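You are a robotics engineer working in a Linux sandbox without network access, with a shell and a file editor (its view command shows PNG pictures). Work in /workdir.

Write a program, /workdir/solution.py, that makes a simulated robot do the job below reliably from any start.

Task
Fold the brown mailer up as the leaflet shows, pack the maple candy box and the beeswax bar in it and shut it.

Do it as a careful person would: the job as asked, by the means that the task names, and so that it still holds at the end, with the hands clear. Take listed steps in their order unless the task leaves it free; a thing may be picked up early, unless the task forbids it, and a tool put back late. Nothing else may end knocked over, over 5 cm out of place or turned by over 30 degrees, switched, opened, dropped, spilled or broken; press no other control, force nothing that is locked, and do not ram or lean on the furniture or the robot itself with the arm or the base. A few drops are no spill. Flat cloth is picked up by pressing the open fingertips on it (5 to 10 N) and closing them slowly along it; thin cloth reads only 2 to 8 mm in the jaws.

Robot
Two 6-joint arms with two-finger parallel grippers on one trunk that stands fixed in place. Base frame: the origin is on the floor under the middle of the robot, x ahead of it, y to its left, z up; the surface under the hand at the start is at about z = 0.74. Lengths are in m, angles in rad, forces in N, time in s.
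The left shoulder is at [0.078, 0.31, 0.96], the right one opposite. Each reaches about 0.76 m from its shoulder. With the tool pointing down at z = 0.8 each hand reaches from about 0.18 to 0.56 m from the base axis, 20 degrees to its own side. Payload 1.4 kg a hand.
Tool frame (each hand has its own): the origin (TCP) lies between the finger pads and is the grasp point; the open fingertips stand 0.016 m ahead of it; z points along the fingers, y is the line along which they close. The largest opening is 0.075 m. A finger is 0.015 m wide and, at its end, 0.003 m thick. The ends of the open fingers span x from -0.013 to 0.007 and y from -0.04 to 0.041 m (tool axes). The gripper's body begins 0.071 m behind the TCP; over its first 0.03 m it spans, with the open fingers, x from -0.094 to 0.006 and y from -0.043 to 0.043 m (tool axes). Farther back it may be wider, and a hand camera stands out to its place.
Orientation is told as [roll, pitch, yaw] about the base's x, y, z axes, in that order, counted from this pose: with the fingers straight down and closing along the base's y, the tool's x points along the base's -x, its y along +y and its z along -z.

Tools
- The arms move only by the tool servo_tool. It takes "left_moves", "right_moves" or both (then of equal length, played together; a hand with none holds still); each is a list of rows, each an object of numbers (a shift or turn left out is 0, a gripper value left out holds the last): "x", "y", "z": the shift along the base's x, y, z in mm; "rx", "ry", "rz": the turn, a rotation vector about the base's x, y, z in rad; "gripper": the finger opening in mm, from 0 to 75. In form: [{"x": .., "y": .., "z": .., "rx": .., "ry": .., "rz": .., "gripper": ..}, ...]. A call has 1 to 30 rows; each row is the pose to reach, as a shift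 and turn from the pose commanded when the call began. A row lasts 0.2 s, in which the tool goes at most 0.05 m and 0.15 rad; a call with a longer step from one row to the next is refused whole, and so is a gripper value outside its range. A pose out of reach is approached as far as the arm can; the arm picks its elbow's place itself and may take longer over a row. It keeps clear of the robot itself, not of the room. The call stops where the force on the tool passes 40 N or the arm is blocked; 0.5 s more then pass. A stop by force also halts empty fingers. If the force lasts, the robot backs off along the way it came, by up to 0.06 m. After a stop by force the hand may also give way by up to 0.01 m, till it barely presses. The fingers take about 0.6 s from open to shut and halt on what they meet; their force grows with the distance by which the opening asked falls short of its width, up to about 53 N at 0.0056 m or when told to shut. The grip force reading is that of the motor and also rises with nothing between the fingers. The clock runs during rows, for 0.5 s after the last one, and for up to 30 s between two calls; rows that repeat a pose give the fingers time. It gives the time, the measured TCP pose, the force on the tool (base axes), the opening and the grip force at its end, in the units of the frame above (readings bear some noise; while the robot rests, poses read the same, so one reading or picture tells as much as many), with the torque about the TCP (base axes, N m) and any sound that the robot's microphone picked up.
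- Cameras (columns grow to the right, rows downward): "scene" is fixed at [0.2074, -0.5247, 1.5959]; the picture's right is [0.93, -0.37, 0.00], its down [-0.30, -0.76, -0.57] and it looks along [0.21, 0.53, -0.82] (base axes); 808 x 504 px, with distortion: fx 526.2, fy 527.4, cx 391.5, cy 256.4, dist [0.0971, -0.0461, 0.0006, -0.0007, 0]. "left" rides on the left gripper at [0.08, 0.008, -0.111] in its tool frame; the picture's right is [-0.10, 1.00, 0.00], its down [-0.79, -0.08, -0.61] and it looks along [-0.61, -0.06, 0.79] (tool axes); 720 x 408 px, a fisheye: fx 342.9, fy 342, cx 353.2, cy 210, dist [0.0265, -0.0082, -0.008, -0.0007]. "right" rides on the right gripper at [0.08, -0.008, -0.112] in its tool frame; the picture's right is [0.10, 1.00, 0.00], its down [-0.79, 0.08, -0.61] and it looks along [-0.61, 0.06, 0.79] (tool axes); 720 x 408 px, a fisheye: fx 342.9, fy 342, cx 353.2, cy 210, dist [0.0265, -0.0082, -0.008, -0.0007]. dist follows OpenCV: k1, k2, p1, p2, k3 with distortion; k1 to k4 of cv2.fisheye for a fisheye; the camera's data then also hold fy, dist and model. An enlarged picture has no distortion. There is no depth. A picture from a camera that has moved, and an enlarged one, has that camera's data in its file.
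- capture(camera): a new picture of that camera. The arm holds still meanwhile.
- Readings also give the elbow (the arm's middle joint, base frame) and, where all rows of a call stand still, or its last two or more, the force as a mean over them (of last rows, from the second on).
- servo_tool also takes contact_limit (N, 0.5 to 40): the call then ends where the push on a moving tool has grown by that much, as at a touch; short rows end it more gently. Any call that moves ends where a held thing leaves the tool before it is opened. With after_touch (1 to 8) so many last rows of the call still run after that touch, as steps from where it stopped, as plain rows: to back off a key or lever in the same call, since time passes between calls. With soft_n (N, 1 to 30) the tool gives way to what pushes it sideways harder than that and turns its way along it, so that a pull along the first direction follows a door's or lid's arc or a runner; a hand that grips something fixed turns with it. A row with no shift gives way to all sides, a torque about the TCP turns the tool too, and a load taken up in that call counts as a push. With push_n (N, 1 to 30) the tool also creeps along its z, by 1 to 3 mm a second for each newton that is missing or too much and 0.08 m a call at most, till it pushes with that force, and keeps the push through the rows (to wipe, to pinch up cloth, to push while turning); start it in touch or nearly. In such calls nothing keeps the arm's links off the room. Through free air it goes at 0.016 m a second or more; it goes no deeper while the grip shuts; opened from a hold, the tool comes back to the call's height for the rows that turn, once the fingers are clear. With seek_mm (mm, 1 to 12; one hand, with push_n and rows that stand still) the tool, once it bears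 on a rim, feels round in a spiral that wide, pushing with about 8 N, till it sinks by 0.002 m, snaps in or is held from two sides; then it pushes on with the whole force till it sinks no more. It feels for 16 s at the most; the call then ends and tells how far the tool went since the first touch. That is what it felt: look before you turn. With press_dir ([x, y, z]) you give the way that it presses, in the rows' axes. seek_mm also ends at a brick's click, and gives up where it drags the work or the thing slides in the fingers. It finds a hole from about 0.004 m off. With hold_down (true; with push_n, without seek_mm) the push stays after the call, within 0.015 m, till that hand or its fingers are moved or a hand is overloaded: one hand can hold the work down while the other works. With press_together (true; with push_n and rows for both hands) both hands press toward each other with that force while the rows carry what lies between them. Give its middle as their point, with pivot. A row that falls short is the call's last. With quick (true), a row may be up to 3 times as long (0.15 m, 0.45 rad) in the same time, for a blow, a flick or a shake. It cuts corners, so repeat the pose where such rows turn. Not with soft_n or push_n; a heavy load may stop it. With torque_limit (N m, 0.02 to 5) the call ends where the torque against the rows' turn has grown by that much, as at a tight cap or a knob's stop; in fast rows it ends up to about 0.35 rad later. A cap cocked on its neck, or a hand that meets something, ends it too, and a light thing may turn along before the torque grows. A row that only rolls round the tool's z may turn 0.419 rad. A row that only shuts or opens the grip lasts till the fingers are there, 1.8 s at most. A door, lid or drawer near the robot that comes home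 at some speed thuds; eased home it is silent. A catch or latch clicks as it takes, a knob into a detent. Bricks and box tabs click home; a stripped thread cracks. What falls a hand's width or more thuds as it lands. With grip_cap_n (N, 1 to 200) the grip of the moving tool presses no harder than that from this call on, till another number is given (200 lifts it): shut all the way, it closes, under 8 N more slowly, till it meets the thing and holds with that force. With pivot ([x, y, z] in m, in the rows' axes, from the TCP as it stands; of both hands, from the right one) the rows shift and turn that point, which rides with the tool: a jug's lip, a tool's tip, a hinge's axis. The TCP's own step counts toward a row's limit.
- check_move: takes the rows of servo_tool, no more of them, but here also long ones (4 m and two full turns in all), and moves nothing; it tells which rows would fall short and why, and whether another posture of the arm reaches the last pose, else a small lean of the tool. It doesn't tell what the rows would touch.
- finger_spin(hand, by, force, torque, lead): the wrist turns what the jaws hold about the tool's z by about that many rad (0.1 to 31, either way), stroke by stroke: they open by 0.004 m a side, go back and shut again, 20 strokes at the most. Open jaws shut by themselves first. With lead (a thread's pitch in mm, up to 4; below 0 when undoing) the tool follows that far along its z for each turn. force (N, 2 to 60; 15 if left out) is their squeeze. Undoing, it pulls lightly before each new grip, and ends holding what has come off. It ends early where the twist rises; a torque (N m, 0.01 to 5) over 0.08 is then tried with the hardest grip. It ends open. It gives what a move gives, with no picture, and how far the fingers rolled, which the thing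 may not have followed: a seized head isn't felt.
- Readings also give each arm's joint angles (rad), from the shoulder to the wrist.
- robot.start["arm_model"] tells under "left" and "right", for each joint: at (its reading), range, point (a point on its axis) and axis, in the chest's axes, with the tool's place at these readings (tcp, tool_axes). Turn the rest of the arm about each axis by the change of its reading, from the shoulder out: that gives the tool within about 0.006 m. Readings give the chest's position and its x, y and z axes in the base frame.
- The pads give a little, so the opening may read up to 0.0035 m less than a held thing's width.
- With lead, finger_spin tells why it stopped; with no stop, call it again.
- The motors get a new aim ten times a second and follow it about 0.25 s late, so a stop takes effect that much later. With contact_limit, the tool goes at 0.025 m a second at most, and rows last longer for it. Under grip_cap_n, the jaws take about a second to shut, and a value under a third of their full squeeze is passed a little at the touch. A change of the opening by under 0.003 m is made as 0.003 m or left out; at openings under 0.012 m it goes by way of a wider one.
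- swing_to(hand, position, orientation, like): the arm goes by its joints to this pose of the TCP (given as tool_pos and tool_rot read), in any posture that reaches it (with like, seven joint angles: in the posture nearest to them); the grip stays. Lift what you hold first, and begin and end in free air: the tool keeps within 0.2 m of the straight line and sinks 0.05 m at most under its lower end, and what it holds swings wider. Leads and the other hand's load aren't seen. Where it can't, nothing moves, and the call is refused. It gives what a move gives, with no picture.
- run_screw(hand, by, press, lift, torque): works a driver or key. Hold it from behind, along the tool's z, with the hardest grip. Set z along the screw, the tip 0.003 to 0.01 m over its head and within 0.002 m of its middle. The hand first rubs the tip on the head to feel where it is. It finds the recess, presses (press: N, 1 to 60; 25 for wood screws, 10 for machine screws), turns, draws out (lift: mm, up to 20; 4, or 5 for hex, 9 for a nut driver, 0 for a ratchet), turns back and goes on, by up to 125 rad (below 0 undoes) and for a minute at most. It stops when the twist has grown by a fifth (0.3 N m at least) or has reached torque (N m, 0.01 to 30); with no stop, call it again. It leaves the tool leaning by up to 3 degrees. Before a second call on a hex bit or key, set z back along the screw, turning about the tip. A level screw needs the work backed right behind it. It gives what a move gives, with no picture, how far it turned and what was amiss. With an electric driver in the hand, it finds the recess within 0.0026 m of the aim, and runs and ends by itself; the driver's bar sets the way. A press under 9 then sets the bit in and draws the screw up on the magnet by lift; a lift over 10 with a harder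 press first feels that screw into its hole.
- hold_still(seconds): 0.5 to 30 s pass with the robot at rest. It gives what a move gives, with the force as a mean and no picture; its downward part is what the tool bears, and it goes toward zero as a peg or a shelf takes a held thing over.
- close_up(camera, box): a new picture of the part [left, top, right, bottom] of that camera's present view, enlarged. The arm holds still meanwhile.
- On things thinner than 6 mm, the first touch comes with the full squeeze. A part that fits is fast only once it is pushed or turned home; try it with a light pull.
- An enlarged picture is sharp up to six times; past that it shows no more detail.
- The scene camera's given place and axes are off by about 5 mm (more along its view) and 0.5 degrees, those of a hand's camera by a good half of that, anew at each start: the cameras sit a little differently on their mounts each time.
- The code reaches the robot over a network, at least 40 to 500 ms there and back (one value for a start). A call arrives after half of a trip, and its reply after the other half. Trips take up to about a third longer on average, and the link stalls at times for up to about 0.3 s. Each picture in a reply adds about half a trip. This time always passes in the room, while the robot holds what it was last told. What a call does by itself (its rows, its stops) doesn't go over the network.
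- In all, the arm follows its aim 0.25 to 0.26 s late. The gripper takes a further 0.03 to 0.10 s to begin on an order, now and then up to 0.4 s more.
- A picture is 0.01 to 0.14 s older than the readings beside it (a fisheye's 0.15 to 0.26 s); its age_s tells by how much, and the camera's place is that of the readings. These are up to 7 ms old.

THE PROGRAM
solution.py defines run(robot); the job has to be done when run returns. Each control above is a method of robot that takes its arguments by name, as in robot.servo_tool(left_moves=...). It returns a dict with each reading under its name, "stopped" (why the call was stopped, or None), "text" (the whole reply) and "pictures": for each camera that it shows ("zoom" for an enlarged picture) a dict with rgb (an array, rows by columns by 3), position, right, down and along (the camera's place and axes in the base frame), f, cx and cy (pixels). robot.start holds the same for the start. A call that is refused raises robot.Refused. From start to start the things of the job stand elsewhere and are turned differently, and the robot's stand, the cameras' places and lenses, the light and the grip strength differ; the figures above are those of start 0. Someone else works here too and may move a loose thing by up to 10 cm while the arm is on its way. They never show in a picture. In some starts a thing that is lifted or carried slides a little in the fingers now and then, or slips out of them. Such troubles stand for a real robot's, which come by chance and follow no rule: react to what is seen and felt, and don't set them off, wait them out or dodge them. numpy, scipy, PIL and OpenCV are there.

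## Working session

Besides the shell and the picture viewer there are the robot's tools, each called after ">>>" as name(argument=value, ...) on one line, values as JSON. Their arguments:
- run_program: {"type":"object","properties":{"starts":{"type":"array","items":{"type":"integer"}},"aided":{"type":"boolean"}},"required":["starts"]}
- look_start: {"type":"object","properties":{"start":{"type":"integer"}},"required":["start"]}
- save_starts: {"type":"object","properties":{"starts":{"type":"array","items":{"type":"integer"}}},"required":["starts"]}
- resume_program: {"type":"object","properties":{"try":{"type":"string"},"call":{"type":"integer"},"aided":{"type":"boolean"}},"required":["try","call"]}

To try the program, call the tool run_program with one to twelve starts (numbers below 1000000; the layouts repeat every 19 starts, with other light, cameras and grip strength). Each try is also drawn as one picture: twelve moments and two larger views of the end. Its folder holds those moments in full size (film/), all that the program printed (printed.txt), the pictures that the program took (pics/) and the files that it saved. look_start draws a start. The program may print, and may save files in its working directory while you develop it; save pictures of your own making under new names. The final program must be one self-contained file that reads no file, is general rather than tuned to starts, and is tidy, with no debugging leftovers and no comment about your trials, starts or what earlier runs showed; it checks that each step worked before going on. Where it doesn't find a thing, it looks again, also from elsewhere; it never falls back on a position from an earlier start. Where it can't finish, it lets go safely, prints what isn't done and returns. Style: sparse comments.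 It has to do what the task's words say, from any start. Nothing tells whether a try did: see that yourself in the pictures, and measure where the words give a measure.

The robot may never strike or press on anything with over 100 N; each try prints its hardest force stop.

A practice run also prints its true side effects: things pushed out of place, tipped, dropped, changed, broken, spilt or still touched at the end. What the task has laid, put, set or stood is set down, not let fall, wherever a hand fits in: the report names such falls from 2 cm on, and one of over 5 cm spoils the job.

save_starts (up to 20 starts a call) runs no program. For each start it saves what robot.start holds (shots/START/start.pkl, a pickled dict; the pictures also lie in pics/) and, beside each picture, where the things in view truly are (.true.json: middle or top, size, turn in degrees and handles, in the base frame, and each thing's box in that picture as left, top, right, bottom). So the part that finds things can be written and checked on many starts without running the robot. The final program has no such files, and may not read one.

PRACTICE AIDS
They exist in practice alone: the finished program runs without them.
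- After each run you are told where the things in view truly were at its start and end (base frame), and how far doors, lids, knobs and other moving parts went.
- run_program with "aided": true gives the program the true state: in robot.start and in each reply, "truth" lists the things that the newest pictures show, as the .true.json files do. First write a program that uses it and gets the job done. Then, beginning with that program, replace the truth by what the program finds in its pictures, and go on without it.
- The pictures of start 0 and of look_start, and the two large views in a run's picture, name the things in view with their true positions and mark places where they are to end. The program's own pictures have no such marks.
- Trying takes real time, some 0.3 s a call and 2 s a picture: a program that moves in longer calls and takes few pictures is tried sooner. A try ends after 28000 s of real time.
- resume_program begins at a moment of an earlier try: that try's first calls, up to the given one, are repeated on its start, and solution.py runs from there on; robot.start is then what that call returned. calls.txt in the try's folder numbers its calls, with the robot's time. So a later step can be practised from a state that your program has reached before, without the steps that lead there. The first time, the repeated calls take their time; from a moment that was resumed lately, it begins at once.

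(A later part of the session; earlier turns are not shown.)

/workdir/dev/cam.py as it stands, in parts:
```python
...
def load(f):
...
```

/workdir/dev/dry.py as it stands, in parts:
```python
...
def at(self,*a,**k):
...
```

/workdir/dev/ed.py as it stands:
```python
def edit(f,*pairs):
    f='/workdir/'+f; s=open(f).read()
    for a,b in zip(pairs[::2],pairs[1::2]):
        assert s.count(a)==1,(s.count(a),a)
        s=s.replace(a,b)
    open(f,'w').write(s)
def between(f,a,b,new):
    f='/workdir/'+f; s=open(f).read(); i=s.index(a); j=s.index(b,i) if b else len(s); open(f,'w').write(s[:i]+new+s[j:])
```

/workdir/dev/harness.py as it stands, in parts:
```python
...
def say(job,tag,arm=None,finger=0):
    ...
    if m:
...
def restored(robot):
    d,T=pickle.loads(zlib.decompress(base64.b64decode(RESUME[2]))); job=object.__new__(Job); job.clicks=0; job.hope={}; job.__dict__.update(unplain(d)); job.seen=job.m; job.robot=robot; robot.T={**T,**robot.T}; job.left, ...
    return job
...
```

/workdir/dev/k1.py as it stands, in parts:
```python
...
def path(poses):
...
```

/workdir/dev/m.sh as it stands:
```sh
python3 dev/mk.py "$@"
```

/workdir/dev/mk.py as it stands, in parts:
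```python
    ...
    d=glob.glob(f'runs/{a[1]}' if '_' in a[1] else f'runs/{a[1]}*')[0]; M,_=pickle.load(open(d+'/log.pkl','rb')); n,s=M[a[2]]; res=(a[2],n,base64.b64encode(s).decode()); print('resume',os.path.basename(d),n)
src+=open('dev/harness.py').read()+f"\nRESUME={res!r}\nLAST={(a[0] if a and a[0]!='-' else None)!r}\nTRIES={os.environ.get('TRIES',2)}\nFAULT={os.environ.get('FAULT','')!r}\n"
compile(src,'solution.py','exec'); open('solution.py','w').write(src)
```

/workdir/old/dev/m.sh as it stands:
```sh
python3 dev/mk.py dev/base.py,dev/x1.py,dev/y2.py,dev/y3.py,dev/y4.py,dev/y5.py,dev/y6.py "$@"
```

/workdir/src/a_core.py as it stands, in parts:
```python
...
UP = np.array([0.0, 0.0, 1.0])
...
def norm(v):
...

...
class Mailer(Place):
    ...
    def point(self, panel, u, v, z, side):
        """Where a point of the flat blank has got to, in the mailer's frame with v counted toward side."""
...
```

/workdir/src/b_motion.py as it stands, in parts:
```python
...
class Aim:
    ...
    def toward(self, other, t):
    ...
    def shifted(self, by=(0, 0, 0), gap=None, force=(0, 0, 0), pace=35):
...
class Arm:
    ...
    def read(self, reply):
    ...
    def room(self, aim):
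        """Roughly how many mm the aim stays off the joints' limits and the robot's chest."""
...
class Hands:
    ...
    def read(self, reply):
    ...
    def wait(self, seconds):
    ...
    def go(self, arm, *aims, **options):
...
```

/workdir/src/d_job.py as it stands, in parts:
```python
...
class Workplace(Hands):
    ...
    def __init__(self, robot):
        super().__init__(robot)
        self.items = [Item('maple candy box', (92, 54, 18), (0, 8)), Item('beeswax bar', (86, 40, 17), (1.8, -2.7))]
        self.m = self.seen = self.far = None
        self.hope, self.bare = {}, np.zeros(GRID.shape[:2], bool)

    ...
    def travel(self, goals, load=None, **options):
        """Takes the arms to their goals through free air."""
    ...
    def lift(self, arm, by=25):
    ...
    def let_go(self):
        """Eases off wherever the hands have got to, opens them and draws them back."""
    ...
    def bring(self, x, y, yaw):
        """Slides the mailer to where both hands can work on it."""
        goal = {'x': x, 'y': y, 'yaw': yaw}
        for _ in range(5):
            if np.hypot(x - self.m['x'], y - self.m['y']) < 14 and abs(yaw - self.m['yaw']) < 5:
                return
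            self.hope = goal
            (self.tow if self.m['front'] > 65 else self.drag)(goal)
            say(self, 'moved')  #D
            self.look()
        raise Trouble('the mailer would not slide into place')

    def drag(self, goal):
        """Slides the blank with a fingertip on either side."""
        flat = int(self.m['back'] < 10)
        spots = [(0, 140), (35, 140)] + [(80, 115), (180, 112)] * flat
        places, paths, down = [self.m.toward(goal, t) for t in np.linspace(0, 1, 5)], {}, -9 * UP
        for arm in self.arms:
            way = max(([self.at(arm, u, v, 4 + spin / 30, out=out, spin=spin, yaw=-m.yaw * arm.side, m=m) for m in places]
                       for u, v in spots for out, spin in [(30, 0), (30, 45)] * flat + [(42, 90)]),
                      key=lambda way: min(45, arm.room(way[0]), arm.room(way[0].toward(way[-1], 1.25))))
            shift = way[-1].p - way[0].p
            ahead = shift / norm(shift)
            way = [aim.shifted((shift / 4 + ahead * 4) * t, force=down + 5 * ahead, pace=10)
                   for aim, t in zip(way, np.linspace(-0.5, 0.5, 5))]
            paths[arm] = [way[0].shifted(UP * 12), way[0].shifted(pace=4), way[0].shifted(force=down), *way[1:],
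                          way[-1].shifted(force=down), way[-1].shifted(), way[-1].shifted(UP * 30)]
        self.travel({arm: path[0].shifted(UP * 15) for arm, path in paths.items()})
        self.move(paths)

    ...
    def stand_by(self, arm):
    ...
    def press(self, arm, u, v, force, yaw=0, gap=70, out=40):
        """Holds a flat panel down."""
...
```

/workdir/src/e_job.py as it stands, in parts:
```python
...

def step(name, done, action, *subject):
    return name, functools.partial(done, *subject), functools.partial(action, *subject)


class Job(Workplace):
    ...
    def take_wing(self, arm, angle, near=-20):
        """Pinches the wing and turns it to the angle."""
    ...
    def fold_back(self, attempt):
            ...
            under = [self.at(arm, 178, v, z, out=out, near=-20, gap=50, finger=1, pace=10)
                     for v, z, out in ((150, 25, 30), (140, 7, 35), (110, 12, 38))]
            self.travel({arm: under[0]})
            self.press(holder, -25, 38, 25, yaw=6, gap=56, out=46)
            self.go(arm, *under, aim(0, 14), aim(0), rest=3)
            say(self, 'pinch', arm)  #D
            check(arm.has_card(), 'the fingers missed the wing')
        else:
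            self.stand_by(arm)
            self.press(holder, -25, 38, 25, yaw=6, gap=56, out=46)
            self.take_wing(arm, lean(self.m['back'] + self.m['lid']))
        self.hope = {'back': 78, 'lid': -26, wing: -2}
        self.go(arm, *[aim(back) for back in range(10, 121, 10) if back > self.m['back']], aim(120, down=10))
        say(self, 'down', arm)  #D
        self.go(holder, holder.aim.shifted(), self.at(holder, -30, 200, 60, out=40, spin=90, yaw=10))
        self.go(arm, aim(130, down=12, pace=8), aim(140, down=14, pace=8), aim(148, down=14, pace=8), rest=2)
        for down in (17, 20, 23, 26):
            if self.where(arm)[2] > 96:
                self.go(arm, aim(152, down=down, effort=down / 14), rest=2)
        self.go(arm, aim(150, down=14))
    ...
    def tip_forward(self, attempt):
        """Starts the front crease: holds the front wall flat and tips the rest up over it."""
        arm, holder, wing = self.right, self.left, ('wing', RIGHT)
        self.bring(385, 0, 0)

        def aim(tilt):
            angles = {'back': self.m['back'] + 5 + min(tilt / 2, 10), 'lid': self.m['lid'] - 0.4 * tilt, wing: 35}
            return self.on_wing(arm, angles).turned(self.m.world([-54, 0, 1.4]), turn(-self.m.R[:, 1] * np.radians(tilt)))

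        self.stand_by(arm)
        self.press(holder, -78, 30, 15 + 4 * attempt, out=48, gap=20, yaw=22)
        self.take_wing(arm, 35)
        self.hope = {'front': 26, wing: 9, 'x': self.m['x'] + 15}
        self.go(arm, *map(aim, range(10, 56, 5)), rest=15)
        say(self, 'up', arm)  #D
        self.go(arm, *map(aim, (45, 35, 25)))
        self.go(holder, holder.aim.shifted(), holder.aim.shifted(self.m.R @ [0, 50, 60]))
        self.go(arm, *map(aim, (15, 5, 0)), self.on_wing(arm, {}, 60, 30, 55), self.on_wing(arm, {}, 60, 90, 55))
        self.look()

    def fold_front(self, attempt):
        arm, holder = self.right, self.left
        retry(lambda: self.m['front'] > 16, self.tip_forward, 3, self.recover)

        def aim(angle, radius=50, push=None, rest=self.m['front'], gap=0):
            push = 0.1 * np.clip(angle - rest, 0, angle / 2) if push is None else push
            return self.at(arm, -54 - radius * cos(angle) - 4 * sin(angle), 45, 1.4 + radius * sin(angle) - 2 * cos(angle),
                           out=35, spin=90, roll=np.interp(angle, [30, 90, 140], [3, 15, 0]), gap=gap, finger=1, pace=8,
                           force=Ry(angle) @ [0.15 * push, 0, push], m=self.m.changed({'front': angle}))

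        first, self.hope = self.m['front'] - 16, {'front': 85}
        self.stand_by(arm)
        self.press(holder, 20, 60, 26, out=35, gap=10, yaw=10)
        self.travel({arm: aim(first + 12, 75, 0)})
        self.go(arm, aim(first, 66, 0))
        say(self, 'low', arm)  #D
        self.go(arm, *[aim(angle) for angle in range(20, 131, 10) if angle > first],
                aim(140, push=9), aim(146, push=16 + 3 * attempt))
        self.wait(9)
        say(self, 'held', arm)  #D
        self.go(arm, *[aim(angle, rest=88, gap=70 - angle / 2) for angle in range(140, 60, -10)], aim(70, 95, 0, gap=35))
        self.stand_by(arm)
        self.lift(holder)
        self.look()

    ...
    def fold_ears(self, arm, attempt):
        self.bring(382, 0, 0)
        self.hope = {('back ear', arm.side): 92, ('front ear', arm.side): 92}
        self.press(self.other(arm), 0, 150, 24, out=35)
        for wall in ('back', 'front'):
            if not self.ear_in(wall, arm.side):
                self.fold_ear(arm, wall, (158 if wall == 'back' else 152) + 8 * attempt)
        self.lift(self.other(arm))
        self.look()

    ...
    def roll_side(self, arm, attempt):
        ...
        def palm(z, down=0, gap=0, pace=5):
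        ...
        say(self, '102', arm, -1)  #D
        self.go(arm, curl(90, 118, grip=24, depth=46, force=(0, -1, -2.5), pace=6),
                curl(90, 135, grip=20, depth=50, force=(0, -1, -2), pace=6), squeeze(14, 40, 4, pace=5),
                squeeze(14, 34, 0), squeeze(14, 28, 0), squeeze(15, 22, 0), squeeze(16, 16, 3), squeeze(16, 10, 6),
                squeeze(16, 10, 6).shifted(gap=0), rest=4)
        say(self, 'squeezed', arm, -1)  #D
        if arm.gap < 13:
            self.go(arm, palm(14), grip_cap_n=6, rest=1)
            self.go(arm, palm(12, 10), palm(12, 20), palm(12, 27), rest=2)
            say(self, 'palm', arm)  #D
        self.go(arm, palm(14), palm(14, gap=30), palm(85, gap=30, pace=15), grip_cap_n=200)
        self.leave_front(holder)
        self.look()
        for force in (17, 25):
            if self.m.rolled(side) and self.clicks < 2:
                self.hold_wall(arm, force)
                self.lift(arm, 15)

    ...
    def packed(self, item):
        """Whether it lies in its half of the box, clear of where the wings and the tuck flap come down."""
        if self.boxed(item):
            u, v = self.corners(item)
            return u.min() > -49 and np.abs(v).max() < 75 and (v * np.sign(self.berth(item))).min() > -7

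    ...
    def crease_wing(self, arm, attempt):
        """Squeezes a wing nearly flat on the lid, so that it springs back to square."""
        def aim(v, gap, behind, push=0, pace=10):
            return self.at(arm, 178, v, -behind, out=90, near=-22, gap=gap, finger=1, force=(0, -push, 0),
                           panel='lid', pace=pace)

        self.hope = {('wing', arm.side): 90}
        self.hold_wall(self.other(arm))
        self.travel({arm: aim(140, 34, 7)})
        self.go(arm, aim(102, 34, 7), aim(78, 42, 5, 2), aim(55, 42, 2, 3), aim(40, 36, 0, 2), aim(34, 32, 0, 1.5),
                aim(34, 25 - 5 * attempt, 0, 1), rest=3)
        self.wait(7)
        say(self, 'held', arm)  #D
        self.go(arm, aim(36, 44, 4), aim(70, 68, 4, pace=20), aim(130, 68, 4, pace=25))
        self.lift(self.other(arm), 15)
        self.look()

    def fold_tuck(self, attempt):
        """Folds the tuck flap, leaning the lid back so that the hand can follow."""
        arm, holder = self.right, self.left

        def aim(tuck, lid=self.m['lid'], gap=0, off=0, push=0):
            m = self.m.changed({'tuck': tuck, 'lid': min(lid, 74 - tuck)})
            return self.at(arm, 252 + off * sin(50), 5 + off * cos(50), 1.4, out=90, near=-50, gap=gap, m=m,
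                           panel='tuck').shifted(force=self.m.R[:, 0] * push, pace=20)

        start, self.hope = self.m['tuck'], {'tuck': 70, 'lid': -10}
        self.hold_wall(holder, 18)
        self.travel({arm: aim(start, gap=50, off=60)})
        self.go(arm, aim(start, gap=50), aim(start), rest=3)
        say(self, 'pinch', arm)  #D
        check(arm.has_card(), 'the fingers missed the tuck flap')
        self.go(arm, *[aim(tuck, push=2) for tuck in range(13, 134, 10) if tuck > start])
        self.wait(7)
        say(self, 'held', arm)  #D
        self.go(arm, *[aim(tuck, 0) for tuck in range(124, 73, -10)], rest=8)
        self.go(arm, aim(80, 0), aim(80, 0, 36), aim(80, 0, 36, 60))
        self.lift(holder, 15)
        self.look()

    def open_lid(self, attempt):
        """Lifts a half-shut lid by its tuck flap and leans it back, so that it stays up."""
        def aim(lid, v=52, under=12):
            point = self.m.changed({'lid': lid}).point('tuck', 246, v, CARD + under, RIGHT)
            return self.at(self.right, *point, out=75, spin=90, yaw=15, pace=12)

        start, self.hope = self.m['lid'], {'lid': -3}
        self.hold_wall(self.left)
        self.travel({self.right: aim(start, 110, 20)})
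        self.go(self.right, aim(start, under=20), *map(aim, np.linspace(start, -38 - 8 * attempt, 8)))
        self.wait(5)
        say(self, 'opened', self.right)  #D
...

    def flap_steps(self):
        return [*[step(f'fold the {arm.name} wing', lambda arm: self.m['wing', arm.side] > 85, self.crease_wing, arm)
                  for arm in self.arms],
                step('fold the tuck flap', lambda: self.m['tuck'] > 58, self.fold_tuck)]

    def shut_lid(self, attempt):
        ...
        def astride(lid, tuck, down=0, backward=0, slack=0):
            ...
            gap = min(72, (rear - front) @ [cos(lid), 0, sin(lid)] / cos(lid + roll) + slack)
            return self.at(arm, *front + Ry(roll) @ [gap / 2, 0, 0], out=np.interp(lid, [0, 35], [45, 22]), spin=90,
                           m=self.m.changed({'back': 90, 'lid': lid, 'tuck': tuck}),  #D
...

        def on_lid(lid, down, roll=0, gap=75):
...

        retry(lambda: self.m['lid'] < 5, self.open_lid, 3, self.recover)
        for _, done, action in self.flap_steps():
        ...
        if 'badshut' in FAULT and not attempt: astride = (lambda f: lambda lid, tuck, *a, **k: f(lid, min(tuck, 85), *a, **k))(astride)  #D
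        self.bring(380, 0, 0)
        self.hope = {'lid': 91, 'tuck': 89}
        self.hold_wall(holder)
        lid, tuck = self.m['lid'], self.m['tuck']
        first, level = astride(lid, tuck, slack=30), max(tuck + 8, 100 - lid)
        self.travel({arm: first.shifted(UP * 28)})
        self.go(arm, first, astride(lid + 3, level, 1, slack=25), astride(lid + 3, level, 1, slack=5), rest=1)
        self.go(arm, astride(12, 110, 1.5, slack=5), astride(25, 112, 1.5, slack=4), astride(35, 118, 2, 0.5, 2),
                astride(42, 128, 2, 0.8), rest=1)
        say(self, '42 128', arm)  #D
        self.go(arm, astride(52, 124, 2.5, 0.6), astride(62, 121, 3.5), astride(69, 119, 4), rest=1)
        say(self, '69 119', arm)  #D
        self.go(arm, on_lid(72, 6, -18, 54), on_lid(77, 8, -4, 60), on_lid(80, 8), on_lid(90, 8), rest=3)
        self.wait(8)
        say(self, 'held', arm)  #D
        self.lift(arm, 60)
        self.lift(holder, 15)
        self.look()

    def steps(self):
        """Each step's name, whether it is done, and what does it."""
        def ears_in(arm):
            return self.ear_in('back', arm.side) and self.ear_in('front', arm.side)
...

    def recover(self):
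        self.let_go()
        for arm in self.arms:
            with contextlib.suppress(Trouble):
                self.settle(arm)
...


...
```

```bash
cd /workdir && cat > /tmp/e.py <<'E'
exec(open('dev/ed.py').read())
edit('src/e_job.py',
"angles = {'back': self.m['back'] + 5 + min(tilt / 2, 10), 'lid': self.m['lid'] - 0.4 * tilt, wing: 35}",
"angles = {'back': np.interp(tilt, [0, 40], [self.m['back'] + 5, 69]), 'lid': self.m['lid'] - 0.3 * tilt, wing: 35}",
"""        self.stand_by(arm)
        self.press(holder, -78, 30, 15 + 4 * attempt, out=48, gap=20, yaw=22)
        self.take_wing(arm, 35)
""","""        self.take_wing(arm, 35)
        self.press(holder, -80, 32, 15 + 4 * attempt, out=48, gap=20, yaw=22)
""",
"range(10, 56, 5)), rest=15)","range(10, 61, 5)), rest=15)",
"(45, 35, 25)))","(50, 38, 26)))",
"lambda: self.m['front'] > 16","lambda: self.m['front'] > 15",
"np.abs(v).max() < 75","np.abs(v).max() < 71",
"""            return self.at(arm, 178, v, -behind, out=90, near=-22, gap=gap, finger=1, force=(0, -push, 0),
                           panel='lid', pace=pace)

""","""            return self.at(arm, 178, v, -behind, out=90, near=np.interp(v, [34, 102], [-13, -22]), gap=gap, finger=1,
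                           force=(0, -push, 0), panel='lid', pace=pace)

        self.bring(382, 0, 0)
""",
"""aim(34, 32, 0, 1.5),
                aim(34, 25 - 5 * attempt, 0, 1), rest=3)""","""aim(30, 32, 0, 1.5),
                aim(30, 25 - 3 * attempt, 0, 0.5), rest=3)""",
"""        start, self.hope = self.m['tuck'],""","""        self.bring(382, 0, 0)
        start, self.hope = self.m['tuck'],""",
"self.m['wing', arm.side] > 85","self.m['wing', arm.side] > 89.3",
"np.interp(lid, [0, 35], [45, 22])","np.interp(lid, [-14, 35], [54, 22])",
"""        self.travel({arm: first.shifted(UP * 28)})
""","""        above = first.shifted(UP * 28)
        self.travel({arm: above})
""",
"""        self.go(arm, on_lid(72, 6, -18, 54), on_lid(77, 8, -4, 60), on_lid(80, 8), on_lid(90, 8), rest=3)
        self.wait(8)
        say(self, 'held', arm)  #D
        self.lift(arm, 60)
""","""        if norm(arm.p - arm.aim.p) < 16:
            self.hope = {'lid': 91, 'tuck': 89}
            self.go(arm, on_lid(72, 6, -18, 54), on_lid(77, 8, -4, 60), on_lid(80, 8), on_lid(90, 8), rest=3)
            self.wait(8)
            say(self, 'held', arm)  #D
            self.lift(arm, 60)
        else:
            self.hope = {'lid': 15, 'tuck': 78}
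            self.go(arm, astride(42, 120, slack=5), astride(30, 90, slack=30))
        self.go(arm, self.at(arm, 0, 0, 200, out=35, spin=90, gap=75))
""",
"""        self.bring(380, 0, 0)
        self.hope = {'lid': 91, 'tuck': 89}
""","""        self.bring(382, 0, 0)
""",
"def aim(lid, v=52, under=12):","def aim(lid, v=52, under=12):",
"point('tuck', 246, v,","point('tuck', 251, v,",
"aim(start, 110, 20)","aim(start, 110, 16)","aim(start, under=20)","aim(start, under=16)",
)
edit('src/d_job.py',
"""            if np.hypot(x - self.m['x'], y - self.m['y']) < 14 and abs(yaw - self.m['yaw']) < 5:
                return
""","""            leeway, self.leeway = self.leeway, 14
            if max(np.hypot(x - self.m['x'], y - self.m['y']), 2.8 * abs(yaw - self.m['yaw'])) < leeway:
                return
""",
"self.hope, self.bare = {}, np","self.hope, self.leeway, self.bare = {}, 14, np",
"spots = [(0, 140), (35, 140)] + [(80, 115), (180, 112)] * flat","spots = [(0, 124)] * flat + [(0, 140), (35, 140)] + [(80, 115), (180, 112)] * flat",
)
between('src/d_job.py',"        places, paths, down =","        self.travel({arm: path[0]","""        places, paths = [self.m.toward(goal, t) for t in np.linspace(0, 1, 5)], {}
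        ways = [max(([self.at(arm, u, v, 4 + spin / 30, out=out, spin=spin, yaw=-m.yaw * arm.side, m=m) for m in places]
                     for u, v in spots for out, spin in [(30, 0), (30, 45)] * flat + [(42, 90)]),
                    key=lambda way: min(45, arm.room(way[0]), arm.room(way[0].toward(way[-1], 1.25)))) for arm in self.arms]
        shifts = [way[-1].p - way[0].p for way in ways]
        for arm, way, shift in zip(self.arms, ways, shifts):
            ahead, force = shift / norm(shift), max(5, 9 * norm(shift) / norm(shifts).max())
            way = [aim.shifted((shift / 4 + ahead * 4) * t, force=force * (0.55 * ahead - UP), pace=10)
                   for aim, t in zip(way, np.linspace(-0.5, 0.5, 5))]
            paths[arm] = [way[0].shifted(UP * 12), way[0].shifted(pace=4), way[0].shifted(force=-force * UP), *way[1:],
                          way[-1].shifted(force=-force * UP), way[-1].shifted(), way[-1].shifted(UP * 30)]
""")
edit('src/e_job.py',"""    def recover(self):
        self.let_go()
""","""    def recover(self):
        self.leeway = 6
        self.let_go()
""")
edit('dev/harness.py',"job.clicks=0; job.hope={};","job.clicks=0; job.leeway=14; job.hope={};")
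E
python3 /tmp/e.py; dev/m.sh -; S=11 LIM=-4 python3 dev/dry.py; FAULT="badshut" TRIES=3 dev/m.sh - 098_start39 wings
```

```text
back  hold       r:far -8@2 
back  pinch      r:far -14@2, r:Rw -5@2 
front moved      r:body/Rw -21@5, r:Rw -10@4, r:Rbe -5@3 
earsR moved      r:front -5@3 
earsR held front r:Rfe -5@1 
earsL held front l:Lfe -5@1 
rollL set        r:front -5@1 
rollL squeezed   l:Lbe -7@8 
rollL palm       l:body/Lfe -4@0 
rollL hold       r:front -5@0 
rollR set        l:front -5@0 
rollR squeezed   r:Rbe -7@8 
rollR palm       r:body/Rfe -4@0 
rollR hold       l:front -4@0, r:body/Rfe -4@0 
wingL held       l:body/Lw -13@5, l:Lw -8@5 
wingL end        l:body/Lw -10@0, l:Lw -5@0 
wingR held       r:body/Rw -13@5, r:Rw -6@1 
wingR end        r:body/Rw -10@0 
tuck  held       r:body/lid -19@12, r:body/tuck -17@11, r:lid -14@12, r:tuck -12@11, r:body/Rw -6@12 
tuck  end        r:body/tuck -19@0, r:tuck -14@0, r:lid -13@0, r:body/lid -10@0 
shut  end        r:tuck -5@0 
resume 098_start39 314
```

>>> resume_program(try="098_start39", call=314, aided=true)

```text
start 39: the program ran to its end; ended at 1195 s after 153 calls; force stops 0; side effects: none; picture: runs/099_start39/film.png
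truly, at the start (base frame, m): brown mailer middle [0.337, -0.004, 0.741], turned -107.0 degrees; maple candy box middle [0.325, 0.377, 0.749], turned -147.0 degrees; brown mailer inside top [0.341, -0.005, 0.743], turned -107.0 degrees; beeswax bar middle [0.572, -0.384, 0.748], turned -78.0 degrees; brown mailer right inner wall middle [0.284, -0.185, 0.741], turned to 0.0 degrees (shut 90.0, open 0.0); brown mailer right wall top middle [0.293, -0.152, 0.741], turned to 0.0 degrees (shut 90.0, open 0.0); brown mailer right back ear middle [0.387, -0.132, 0.741], turned to 0.0 degrees (shut 90.0, open 0.0); brown mailer right outer wall middle [0.303, -0.119, 0.741], turned to -0.0 degrees (shut 90.0, open 0.0); brown mailer right lid wing middle [0.472, -0.148, 0.741], turned to 0.0 degrees (shut 90.0, open 0.0); brown mailer right front ear middle [0.226, -0.084, 0.741], turned to -0.0 degrees (shut 90.0, open 0.0); brown mailer back wall middle [0.42, -0.028, 0.741], turned to -0.0 degrees (shut 90.0, open 0.0); brown mailer lid middle [0.5, -0.052, 0.741], turned to -0.0 degrees (shut 90.0, open 0.0); brown mailer front wall middle [0.256, 0.021, 0.741], turned to 0.0 degrees (shut 90.0, open 0.0); brown mailer tuck flap middle [0.577, -0.075, 0.741], turned to -0.0 degrees (shut 90.0, open 0.0); brown mailer left back ear middle [0.449, 0.077, 0.741], turned to 0.0 degrees (shut 90.0, open 0.0); brown mailer left lid wing middle [0.529, 0.044, 0.741], turned to 0.0 degrees (shut 90.0, open 0.0)
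truly, at the end (base frame, m): brown mailer middle [0.364, -0.008, 0.741], turned -101.0 degrees; brown mailer right wall top middle [0.349, -0.092, 0.805], turned to 89.6 degrees (shut 90.0, open 0.0); brown mailer right lid wing middle [0.346, -0.084, 0.815], turned to 89.0 degrees (shut 90.0, open 0.0); brown mailer left wall top middle [0.38, 0.075, 0.804], turned to 93.1 degrees (shut 90.0, open 0.0); brown mailer left lid wing middle [0.375, 0.068, 0.815], turned to 91.1 degrees (shut 90.0, open 0.0); brown mailer right outer wall middle [0.348, -0.095, 0.773], turned to 89.6 degrees (shut 90.0, open 0.0); brown mailer right inner wall middle [0.349, -0.088, 0.774], turned to 89.8 degrees (shut 90.0, open 0.0); brown mailer left outer wall middle [0.381, 0.079, 0.773], turned to 89.6 degrees (shut 90.0, open 0.0); brown mailer lid middle [0.374, -0.01, 0.834], turned to 54.8 degrees (shut 90.0, open 0.0); brown mailer back wall middle [0.417, -0.018, 0.773], turned to 91.0 degrees (shut 90.0, open 0.0); brown mailer tuck flap middle [0.306, 0.003, 0.852], turned to 58.5 degrees (shut 90.0, open 0.0); brown mailer front wall middle [0.312, 0.002, 0.773], turned to 90.8 degrees (shut 90.0, open 0.0); leaflet middle [0.734, -0.002, 0.873], turned -84.0 degrees
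truly, parts that move: brown mailer right inner wall turns from 90 (shut) to 0 (open) degrees: 0 at the start, 0 to 109.7 on the way, 89.8 at the end; brown mailer right wall top turns from 90 (shut) to 0 (open) degrees: 0 at the start, -0.3 to 97.7 on the way, 89.6 at the end; brown mailer right back ear turns from 90 (shut) to 0 (open) degrees: 0 at the start, -28.8 to 152 on the way, 89.5 at the end; brown mailer right outer wall turns from 90 (shut) to 0 (open) degrees: -0 at the start, -0 to 90.4 on the way, 89.6 at the end; brown mailer right lid wing turns from 90 (shut) to 0 (open) degrees: 0 at the start, -25.1 to 154.4 on the way, 89 at the end; brown mailer right front ear turns from 90 (shut) to 0 (open) degrees: -0 at the start, -18.6 to 153.9 on the way, 89.5 at the end; brown mailer back wall turns from 90 (shut) to 0 (open) degrees: -0 at the start, -0 to 112.2 on the way, 91 at the end; brown mailer lid turns from 90 (shut) to 0 (open) degrees: -0 at the start, -59.6 to 87.1 on the way, 54.8 at the end
```

```bash
cd /workdir && cut -c1-160 runs/099_start39/printed.txt
```

```text
316   802s hold       r [-26.6  83.4  71. ] e[1.4 0.9 1. ] F[ 0.2  0.4 18. ] g20 | 390,-3,0,-1d,t0 front=89 back=90 Lfe=90? Lbe=90? Lo=90 Lt=90 Li=90? Lw=48 Rfe
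319   816s held       l [ 44.9  31.6 124. ] e[ 0.1  1.6 -1.6] F[-2.4  1.3  0.8] g25 | 390,-3,0,-1d,t0 lid=-2 Lw=154
   saw wingL 0 0 [-0.5 -0.2 -0.6] 
327   828s = wingL    | 390,-3,0,-1d,t0 Lw=92
329   836s hold       l [-30.8  81.4  69.3] e[-2.8 -1.1 -0.7] F[-0.6  1.8 17.1] g20 | 390,-3,0,-1d,t0 
332   851s held       r [ 46.5  32.2 124.8] e[ 0.5  2.2 -1.1] F[-2.6 -0.1  1.6] g25 | 390,-3,0,-1d,t0 Rw=154
   saw wingR 1 48 [-0.4 -0.3 -0.5] 
340   862s = wingR    | 390,-3,0,-1d,t0 Rw=92
342   871s hold       l [-31.   80.5  68.2] e[-3.  -2.  -1.8] F[ 1.3  1.6 21.2] g20 | 390,-3,0,-1d,t0 lid=-4
344   878s pinch      r [ 62.2   6.2 194.8] e[ 0.1  1.2 -4.4] F[0.7 1.2 0.9] g2 | 390,-3,1,-1d,t0 
346   890s held       r [118.2   7.4 132. ] e[2.2 2.4 6.1] F[-3.5  2.8  2.4] g2 | 391,-3,0,-1d,t0 back=85 lid=-49 tuck=128
   saw tuck 2 0 [-0.9  0.1 -0.5] 
355   906s = tuck     | 391,-3,0,-1d,t0 back=91? lid=-13? tuck=75?
357   915s hold       l [-30.8  80.9  69.2] e[-2.8 -1.6 -0.8] F[-0.7  0.7 18.1] g20 | 391,-3,0,-1d,t0 
360   925s 42 128     r [-10.6   0.2 115.9] e[7.2 0.2 2. ] F[ 1.6 -1.3  1.9] g64 | 391,-3,0,-1d,t0 lid=34 tuck=98
361   927s 69 119     r [-31.1   1.   74.4] e[ 1.3  1.  -1.5] F[ 2.3 -1.6  1.1] g65 | 391,-3,0,-1d,t0 lid=70 tuck=89
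363   938s held       r [-38.4   1.1  68.3] e[5.  1.1 2.4] F[-0.8  0.8 12.6] g75 | 391,-3,0,-1d,t0 front=91 lid=86 tuck=53
   saw shut 3 0 [-0.7 -0.5 -0.4] 
   RETRY shut_lid 1
374   959s hold       l [-28.7  80.7  69.3] e[-0.7 -1.8 -0.7] F[ 0.3 -0.1 17.3] g20 | 391,-3,0,-1d,t0 lid=53 tuck=62
377   974s opened     r [ 88.8  51.2 167.5] e[-2.6 -0.8 -0.9] F[-2.9  0.9  1.1] g0 | 394,0,5,1d,t3 back=88 lid=-22 Lt=95 Li=86 Ro=93? Rw=88
   saw shut 4 0 [-0.1 -0.7 -0.7] 
387   996s hold       l [-30.7  81.6  67.8] e[-2.7 -0.9 -2.2] F[ 0.8  1.9 17.6] g20 | 393,0,0,1d,t0 lid=0 Lt=93 Ro=90?
390  1010s held       r [ 43.8  33.5 125.9] e[0.4 3.5 0.6] F[-2.   0.8  1.7] g25 | 394,0,2,1d,t1 back=90? Rw=153
   saw shut 5 0 [-0.8  0.4 -0.5] 
400  1030s hold       l [-29.9  82.2  67.7] e[-1.9 -0.3 -2.3] F[-0.3  1.9 17.3] g20 | 394,0,0,1d,t0 lid=-2 Rw=92
403  1040s 42 128     r [-25.7   2.3  99.5] e[-20.9   2.3  -5.8] F[-0.5 -1.6  2.1] g41 | 394,0,0,1d,t0 lid=62 tuck=98
404  1042s 69 119     r [-40.4   2.2  68.3] e[-20.2   2.2  -5.2] F[-4.5  0.6  9.6] g46 | 394,0,0,1d,t0 lid=78 tuck=85
   saw shut 6 0 [-0.2 -1.  -0.9] 
   RETRY shut_lid 2
415  1063s hold       l [-30.7  82.2  69.2] e[-2.7 -0.3 -0.8] F[-0.6  1.2 18. ] g20 | 402,2,0,5d,t0 lid=38 tuck=76
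418  1077s opened     r [ 89.6  53.7 161.7] e[-0.5  1.7  0.3] F[-3.2  0.8  0.1] g0 | 404,2,3,5d,t2 back=88 lid=-26 tuck=63 Rw=89
   saw shut 7 0 [-0.5 -0.2 -0.1] 
   RETRY open_lid 1
428  1098s hold       l [-31.1  81.4  69.3] e[-3.1 -1.1 -0.7] F[-0.7  0.8 18.8] g20 | 404,2,0,5d,t0 back=90 lid=5
431  1111s opened     r [109.2  53.6 159.8] e[-1.5  1.6 -1.2] F[-2.   0.4  1.2] g0 | 405,3,2,6d,t1 back=88 lid=-38 tuck=58
   saw shut 8 0 [-0.1 -0.9 -0.2] 
442  1137s take front l [-53.9  46.2  33.3] e[-0.5  1.2 -1.1] F[-0.3  1.3  0.8] g2 | 405,3,1,6d,t0 lid=-5 tuck=61?
444  1141s moved      | 383,-1,0,1d,t0 front=89
   saw shut 9 0 [-0.7 -0.4 -0.8] 
452  1158s hold       l [-30.8  81.1  69.1] e[-2.8 -1.4 -0.9] F[-0.6  1.5 18.9] g20 | 383,-1,0,1d,t0 
455  1168s 42 128     r [ -8.9   4.  102.5] e[-4.   4.  -2.8] F[ 1.1 -0.3  0.5] g40 | 383,-1,0,1d,t0 back=91 lid=69 tuck=68
456  1170s 69 119     r [-20.9   5.4  85.5] e[-0.7  5.4 12. ] F[-6.9  3.7 16.6] g47 | 383,-1,0,1d,t0 front=91 lid=87 tuck=40
458  1182s held       r [-22.8   4.2  72.6] e[20.6  4.2  6.7] F[ 3.4  1.8 14.4] g74 | 364,-8,1,-11d,t0 tuck=38
   saw shut 10 0 [ 0.3 -0.9 -0.2] 
FAILED shut the step had no effect
467  1195s failed     | 364,-8,0,-11d,t0 lid=55 tuck=58?
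real 437
                                                                                                                                                                
```

```bash
cd /workdir && cat > /tmp/e.py <<'E'
exec(open('dev/ed.py').read())
edit('src/e_job.py',"-38 - 8 * attempt","-46 - 5 * attempt","self.m['tuck'] > 58","self.m['tuck'] > 67")
between('src/e_job.py',"        lid, tuck = self.m['lid'], self.m['tuck']\n","        self.go(arm, self.at(arm, 0, 0, 200","""        lid, tuck = self.m['lid'], self.m['tuck']
        first, level, backward = astride(lid, tuck, slack=30), max(tuck + 8, 100 - lid), 0
        self.hope = {'lid': 15, 'tuck': 78}
        self.travel({arm: first.shifted(UP * 28)})
        self.go(arm, first, astride(lid + 3, level, 1, slack=25), astride(lid + 3, level, 1, slack=5), rest=1)
        for lid, tuck, down, more, slack in SHUTTING:
            self.go(arm, astride(lid, tuck, down, backward + more, slack))
            say(self, f'{lid} {tuck} {backward:.1f}', arm)  #D
            backward = np.clip(backward + (arm.aim.p - arm.p) @ self.m.R[:, 0] / 7, -0.5, 4)
            if norm(arm.aim.p - arm.p) > 16:
                self.go(arm, arm.aim.shifted(UP * 10, gap=75))
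                break
        else:
            self.hope = {'lid': 91, 'tuck': 89}
            self.go(arm, on_lid(72, 6, -18, 54), on_lid(77, 8, -4, 60), on_lid(80, 8), on_lid(90, 8), rest=3)
            self.wait(8)
            say(self, 'held', arm)  #D
            self.lift(arm, 60)
""")
edit('src/e_job.py',"""def step(name""","""# Lid angle, tuck flap angle, force down and force backward, and play between the fingers.
SHUTTING = [(12, 110, 1.5, 0, 5), (25, 112, 1.5, 0.2, 4), (33, 117, 2, 0.6, 2), (39, 124, 2, 1, 0), (43, 128, 2, 1.3, 0),
            (52, 124, 2.5, 1.1, 0), (62, 121, 3.5, 0.7, 0), (69, 119, 4, 0.7, 0)]


def step(name""")
E
python3 /tmp/e.py; FAULT="badshut" TRIES=3 dev/m.sh - 098_start39 wings
```

```text
resume 098_start39 314
```

>>> resume_program(try="098_start39", call=314, aided=true)

```text
start 39: the program ran to its end; ended at 1116 s after 128 calls; force stops 0; side effects: none; picture: runs/100_start39/film.png
truly, at the start (base frame, m): brown mailer middle [0.337, -0.004, 0.741], turned -107.0 degrees; maple candy box middle [0.325, 0.377, 0.749], turned -147.0 degrees; brown mailer inside top [0.341, -0.005, 0.743], turned -107.0 degrees; beeswax bar middle [0.572, -0.384, 0.748], turned -78.0 degrees; brown mailer right inner wall middle [0.284, -0.185, 0.741], turned to 0.0 degrees (shut 90.0, open 0.0); brown mailer right wall top middle [0.293, -0.152, 0.741], turned to 0.0 degrees (shut 90.0, open 0.0); brown mailer right back ear middle [0.387, -0.132, 0.741], turned to 0.0 degrees (shut 90.0, open 0.0); brown mailer right outer wall middle [0.303, -0.119, 0.741], turned to -0.0 degrees (shut 90.0, open 0.0); brown mailer right lid wing middle [0.472, -0.148, 0.741], turned to 0.0 degrees (shut 90.0, open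 0.0); brown mailer right front ear middle [0.226, -0.084, 0.741], turned to -0.0 degrees (shut 90.0, open 0.0); brown mailer back wall middle [0.42, -0.028, 0.741], turned to -0.0 degrees (shut 90.0, open 0.0); brown mailer lid middle [0.5, -0.052, 0.741], turned to -0.0 degrees (shut 90.0, open 0.0); brown mailer front wall middle [0.256, 0.021, 0.741], turned to 0.0 degrees (shut 90.0, open 0.0); brown mailer tuck flap middle [0.577, -0.075, 0.741], turned to -0.0 degrees (shut 90.0, open 0.0); brown mailer left back ear middle [0.449, 0.077, 0.741], turned to 0.0 degrees (shut 90.0, open 0.0); brown mailer left lid wing middle [0.529, 0.044, 0.741], turned to 0.0 degrees (shut 90.0, open 0.0)
truly, at the end (base frame, m): brown mailer right wall top middle [0.395, -0.09, 0.805], turned to 89.6 degrees (shut 90.0, open 0.0); brown mailer left wall top middle [0.395, 0.081, 0.805], turned to 89.7 degrees (shut 90.0, open 0.0); brown mailer left outer wall middle [0.395, 0.084, 0.773], turned to 89.6 degrees (shut 90.0, open 0.0); brown mailer right outer wall middle [0.395, -0.093, 0.773], turned to 89.6 degrees (shut 90.0, open 0.0); brown mailer left inner wall middle [0.395, 0.077, 0.774], turned to 89.7 degrees (shut 90.0, open 0.0); brown mailer right inner wall middle [0.395, -0.086, 0.774], turned to 89.8 degrees (shut 90.0, open 0.0); brown mailer lid middle [0.395, -0.004, 0.802], turned to 91.3 degrees (shut 90.0, open 0.0); brown mailer back wall middle [0.448, -0.004, 0.773], turned to 91.1 degrees (shut 90.0, open 0.0); brown mailer front wall middle [0.341, -0.004, 0.773], turned to 89.2 degrees (shut 90.0, open 0.0); leaflet middle [0.734, -0.002, 0.873], turned -84.0 degrees
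truly, parts that move: brown mailer right inner wall turns from 90 (shut) to 0 (open) degrees: 0 at the start, 0 to 89.8 on the way, 89.8 at the end; brown mailer right wall top turns from 90 (shut) to 0 (open) degrees: 0 at the start, 0 to 89.7 on the way, 89.6 at the end; brown mailer right back ear turns from 90 (shut) to 0 (open) degrees: 0 at the start, 0 to 0 on the way, 0 at the end; brown mailer right outer wall turns from 90 (shut) to 0 (open) degrees: -0 at the start, -0 to 90.4 on the way, 89.6 at the end; brown mailer right lid wing turns from 90 (shut) to 0 (open) degrees: 0 at the start, 0 to 154.6 on the way, 89.3 at the end; brown mailer right front ear turns from 90 (shut) to 0 (open) degrees: -0 at the start, -0 to 89.5 on the way, 89.5 at the end; brown mailer back wall turns from 90 (shut) to 0 (open) degrees: -0 at the start, -0 to 91.2 on the way, 91.1 at the end; brown mailer lid turns from 90 (shut) to 0 (open) degrees: -0 at the start, -53.6 to 91.3 on the way, 91.3 at the end
```

```bash
cd /workdir && sed -n '/RETRY/,$p' runs/100_start39/printed.txt | cut -c1-160
```

```text
   RETRY shut_lid 1
380   962s hold       l [-28.5  81.8  67.7] e[-0.5 -0.7 -2.3] F[ 0.3  1.7 17. ] g20 | 390,-3,0,-1d,t0 lid=53 tuck=62
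383   977s opened     r [104.5  54.3 159.8] e[-1.4  2.3 -2.4] F[-2.1  1.   0.3] g0 | 394,-2,4,1d,t2 back=88 lid=-31 Rw=90
   saw shut 4 0 [-0.3 -0.9 -0.8] 
   RETRY open_lid 1
393   998s hold       l [-31.3  80.9  69.3] e[-3.3 -1.6 -0.7] F[-1.   0.5 17.2] g20 | 395,-3,0,1d,t0 back=90 lid=6
396  1012s opened     r [116.6  54.4 153.8] e[-1.6  2.4 -2.2] F[-2.4  1.3  0.6] g0 | 397,-3,1,1d,t0 back=88 lid=-41 tuck=57
   saw shut 5 0 [-0.5 -0.4  0. ] 
406  1033s hold       l [-32.7  81.4  68.6] e[-4.7 -1.1 -1.4] F[-1.1  0.8 22.4] g20 | 397,-3,0,1d,t0 lid=-5 tuck=61
408  1040s pinch      r [ 40.8   5.8 185.7] e[ 1.1  0.8 -0.5] F[ 0.5  1.3 -0.5] g2 | 397,-3,1,2d,t0 
410  1050s held       r [117.1   6.6 128.6] e[0.2 1.6 3.2] F[-3.9  1.8  1.3] g2 | 397,-3,0,2d,t0 back=86 lid=-54 tuck=130
   saw shut 6 0 [-0.4 -0.6 -0.8] 
421  1074s hold       l [-29.3  78.8  69.4] e[-1.3 -3.7 -0.6] F[-0.7  0.8 17.7] g20 | 397,-3,0,2d,t0 back=90 lid=-6 tuck=75
424  1082s 12 110 0.0 r [ 16.5  -2.2 147. ] e[-5.7 -2.2  5.2] F[-3.1 -0.6  2.5] g47 | 397,-3,0,2d,t0 lid=25 tuck=94
425  1084s 25 112 0.8 r [  0.8  -0.6 125.7] e[-6.9 -0.6  1. ] F[-1.3 -0.7  2.4] g55 | 397,-3,0,2d,t0 lid=38 tuck=98
426  1085s 33 117 1.8 r [ -1.8   0.1 122.7] e[-1.7  0.1  6.5] F[ 0.9 -1.3  3. ] g49 | 397,-3,0,2d,t0 lid=41 tuck=110
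427  1086s 39 124 2.0 r [ -5.6   2.1 111.1] e[-1.6  2.1  2.2] F[-0.2 -1.1  1.8] g44 | 397,-3,0,2d,t0 lid=44 tuck=122
428  1087s 43 128 2.3 r [ -1.2   2.9 108.3] e[4.4 2.9 4. ] F[-0.3 -0.6  2.2] g41 | 397,-3,0,2d,t0 lid=40 tuck=130
429  1089s 52 124 1.6 r [  0.5   2.4 101.7] e[13.1  2.4  7.1] F[ 1.4 -0.5  1.2] g41 | 397,-3,0,2d,t0 lid=38 tuck=136
430  1090s 62 121 -0.2 r [-14.    3.9  86.3] e[3.8 3.9 3.8] F[ 2.1 -1.2  2.2] g45 | 396,-4,0,1d,t0 lid=54 tuck=129
431  1091s 69 119 -0.5 r [-21.8   3.7  68.5] e[-1.6  3.7 -5. ] F[ 1.1 -0.3  3.4] g45 | 396,-4,0,1d,t0 lid=73 tuck=123
433  1103s held       r [-26.4   3.1  62.8] e[17.   3.1 -3.1] F[0.7 0.8 8. ] g75 | 395,-4,0,0d,t0 front=89 lid=91 tuck=88
   saw shut 7 0 [-0.9 -1.2 -0.3] 
442  1115s = shut     | 395,-4,0,0d,t0 
real 367
                                                                                                                                                                
```

```bash
cd /workdir && cat > /tmp/e.py <<'E'
exec(open('dev/ed.py').read())
edit('src/e_job.py',"np.clip(backward + (arm.aim.p - arm.p) @ self.m.R[:, 0] / 7, -0.5, 4)","np.clip(0.6 * backward + (arm.aim.p - arm.p) @ self.m.R[:, 0] / 9, -0.5, 4)",
"norm(arm.aim.p - arm.p) > 16","norm(arm.aim.p - arm.p) > 20","self.m['lid'] < 5,","self.m['lid'] < 8,")
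E
python3 /tmp/e.py
cat > /tmp/t.py <<'E'
import pickle,sys
for d in sys.argv[1:]:
    M,L=pickle.load(open(f'runs/{d}/log.pkl','rb')); print(d,{k:v[0] for k,v in M.items() if k in('stand','rollL','rollR','packB','wings','wingL','wingR','tuck')})
    for side in('left','right'):
        last=None; s=''
        for n,name,r in L:
            T={t['name']:t for t in r.get('truth',[])}; t=T.get(f'brown mailer {side} wall top'); i=T.get(f'brown mailer {side} inner wall')
            if r.get('heard'): s+=f" [{n}:{r['heard']}]"
            if t and t['now']>60 and (last is None or abs(t['now']-last)>.7): last=t['now']; s+=f" {n}:{last:.1f}/{i['now'] if i else 0:.0f}"
        print('  ',side,s)
E
python3 /tmp/t.py 098_start38 098_start39 098_start42 098_start45 098_start47; grep -h -A3 "squeezed" runs/098_start3[89]/printed.txt | cut -c1-170
```

```text
098_start38 {'stand': 238, 'rollL': 260, 'rollR': 282, 'packB': 320, 'wings': 331, 'wingL': 344, 'wingR': 357, 'tuck': 372}
   left  249:89.4/17 250:69.3/111 [251:click, click] 251:79.7/101 252:90.3/90 253:89.4/90 [274:click, click] 310:85.4/90 313:89.4/90 348:94.9/86 361:94.2/86 366:93.0/86
   right  [251:click, click] 271:98.9/12 272:71.7/108 273:79.2/101 [274:click, click] 275:79.9/99 291:77.1/99 294:79.9/99
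098_start39 {'stand': 221, 'rollL': 243, 'rollR': 265, 'packB': 303, 'wings': 314, 'wingL': 327, 'wingR': 340, 'tuck': 355}
   left  232:93.9/14 233:69.8/110 234:77.3/103 [235:click, click] 235:90.9/90 236:89.8/90 [257:click, click] 293:85.4/90 296:89.8/90
   right  [235:click, click] 254:97.7/11 255:70.4/110 256:77.8/102 [257:click, click] 257:90.7/90 258:89.7/90 274:85.4/90 277:89.7/90 318:94.9/86 331:93.7/0
098_start42 {'stand': 244, 'rollL': 266, 'rollR': 288, 'packB': 326, 'wings': 337, 'wingL': 350, 'wingR': 363, 'tuck': 378}
   left  255:96.6/12 256:69.5/111 257:77.8/102 [258:click, click] 258:79.6/101 [280:click, click]
   right  [258:click, click] 277:98.6/11 278:71.9/108 279:78.6/102 [280:click, click] 280:80.5/100
098_start45 {'stand': 205, 'rollL': 227, 'rollR': 249, 'packB': 287, 'wings': 298, 'wingL': 311, 'wingR': 324, 'tuck': 339}
   left  216:95.9/12 217:69.8/110 218:78.2/102 [219:click, click] 219:81.0/99 [241:click, click] 277:77.1/98 280:81.0/98
   right  [219:click, click] 238:98.5/11 239:70.6/110 240:78.7/102 [241:click, click] 241:80.0/100 258:77.1/99 261:80.6/99
098_start47 {'stand': 231, 'rollL': 253, 'rollR': 275, 'packB': 313, 'wings': 324, 'wingL': 337, 'wingR': 350, 'tuck': 365}
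   left  242:94.3/13 243:70.9/109 244:75.4/105 [245:click, click] 245:91.1/89 246:90.2/89 [267:click, click] 303:85.4/89 306:90.2/89
   right  [245:click, click] 264:98.3/11 265:72.4/108 266:80.0/100 [267:click, click] 267:90.6/90 328:94.9/86 342:93.8/0
250   623s squeezed   l [29.1 81.5 16.6] e[-0.7  1.  -0.1] F[ 2.  -6.3 -1.1] g9 | 392,1,2,1d,t1 Lfe=90 Lt=69 Li=111
   !! 251 ['heard: click, click']
252   627s palm       l [28.6 89.2  9.6] e[-1.4  4.2 -2.4] F[-4.   1.5 29.1] g10 | 392,1,0,1d,t0 back=88 Lt=90 Li=90
   saw rollL 12 252 [-0.5 -0.3 -0.2] 
--
272   678s squeezed   r [30.9 80.2 19.2] e[ 1.1 -0.2  2.4] F[ 2.4 -6.1 -0.2] g9 | 392,1,2,2d,t1 Rfe=90 Rt=72 Ri=108
   !! 274 ['heard: click, click']
274   682s palm       r [28.3 85.4 10.8] e[-1.7  0.4 -1.2] F[-7.1  0.7 27.3] g9 | 392,1,0,2d,t0 Rt=80 Ri=101
   saw rollR 13 276 [ 0.3 -1.  -0.7] 
--
233   604s squeezed   l [30.6 81.1 20. ] e[0.8 0.7 3.2] F[ 2.1 -6.5  0. ] g9 | 387,-3,2,0d,t1 Lfe=90 Lbe=90 Lt=70 Li=110
   !! 235 ['heard: click, click']
235   608s palm       l [24.2 80.1  5. ] e[-5.8 -4.9 -7. ] F[-1.5  0.  27. ] g10 | 388,-3,0,0d,t0 back=88 Lt=91 Li=90
   saw rollL 11 228 [-0.1 -0.4 -0.3] 
--
255   659s squeezed   r [30.1 81.5 18.7] e[0.2 1.1 2. ] F[ 1.8 -7.7 -0.4] g9 | 388,-4,2,0d,t2 Rt=70 Ri=110
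   !! 257 ['heard: click, click']
257   663s palm       r [28.3 88.   7.5] e[-1.7  3.  -4.5] F[-1.7  1.4 28.8] g10 | 388,-4,0,0d,t0 front=86 Rt=91 Ri=90
   saw rollR 12 256 [-0.5  0.1 -0.4] 
```

```bash
cd /workdir && cat > /tmp/e.py <<'E'
exec(open('dev/ed.py').read())
edit('src/e_job.py',"palm(12, 20), palm(12, 27), rest=2)\n","palm(12, 20), palm(12, 25), rest=2)\n            say(self, 'palm', arm)  #D\n            self.go(arm, palm(12, 25, 15), palm(12, 31, 15), rest=3)\n")
E
python3 /tmp/e.py; TRIES=4 dev/m.sh -
```

```text
(no output)
```

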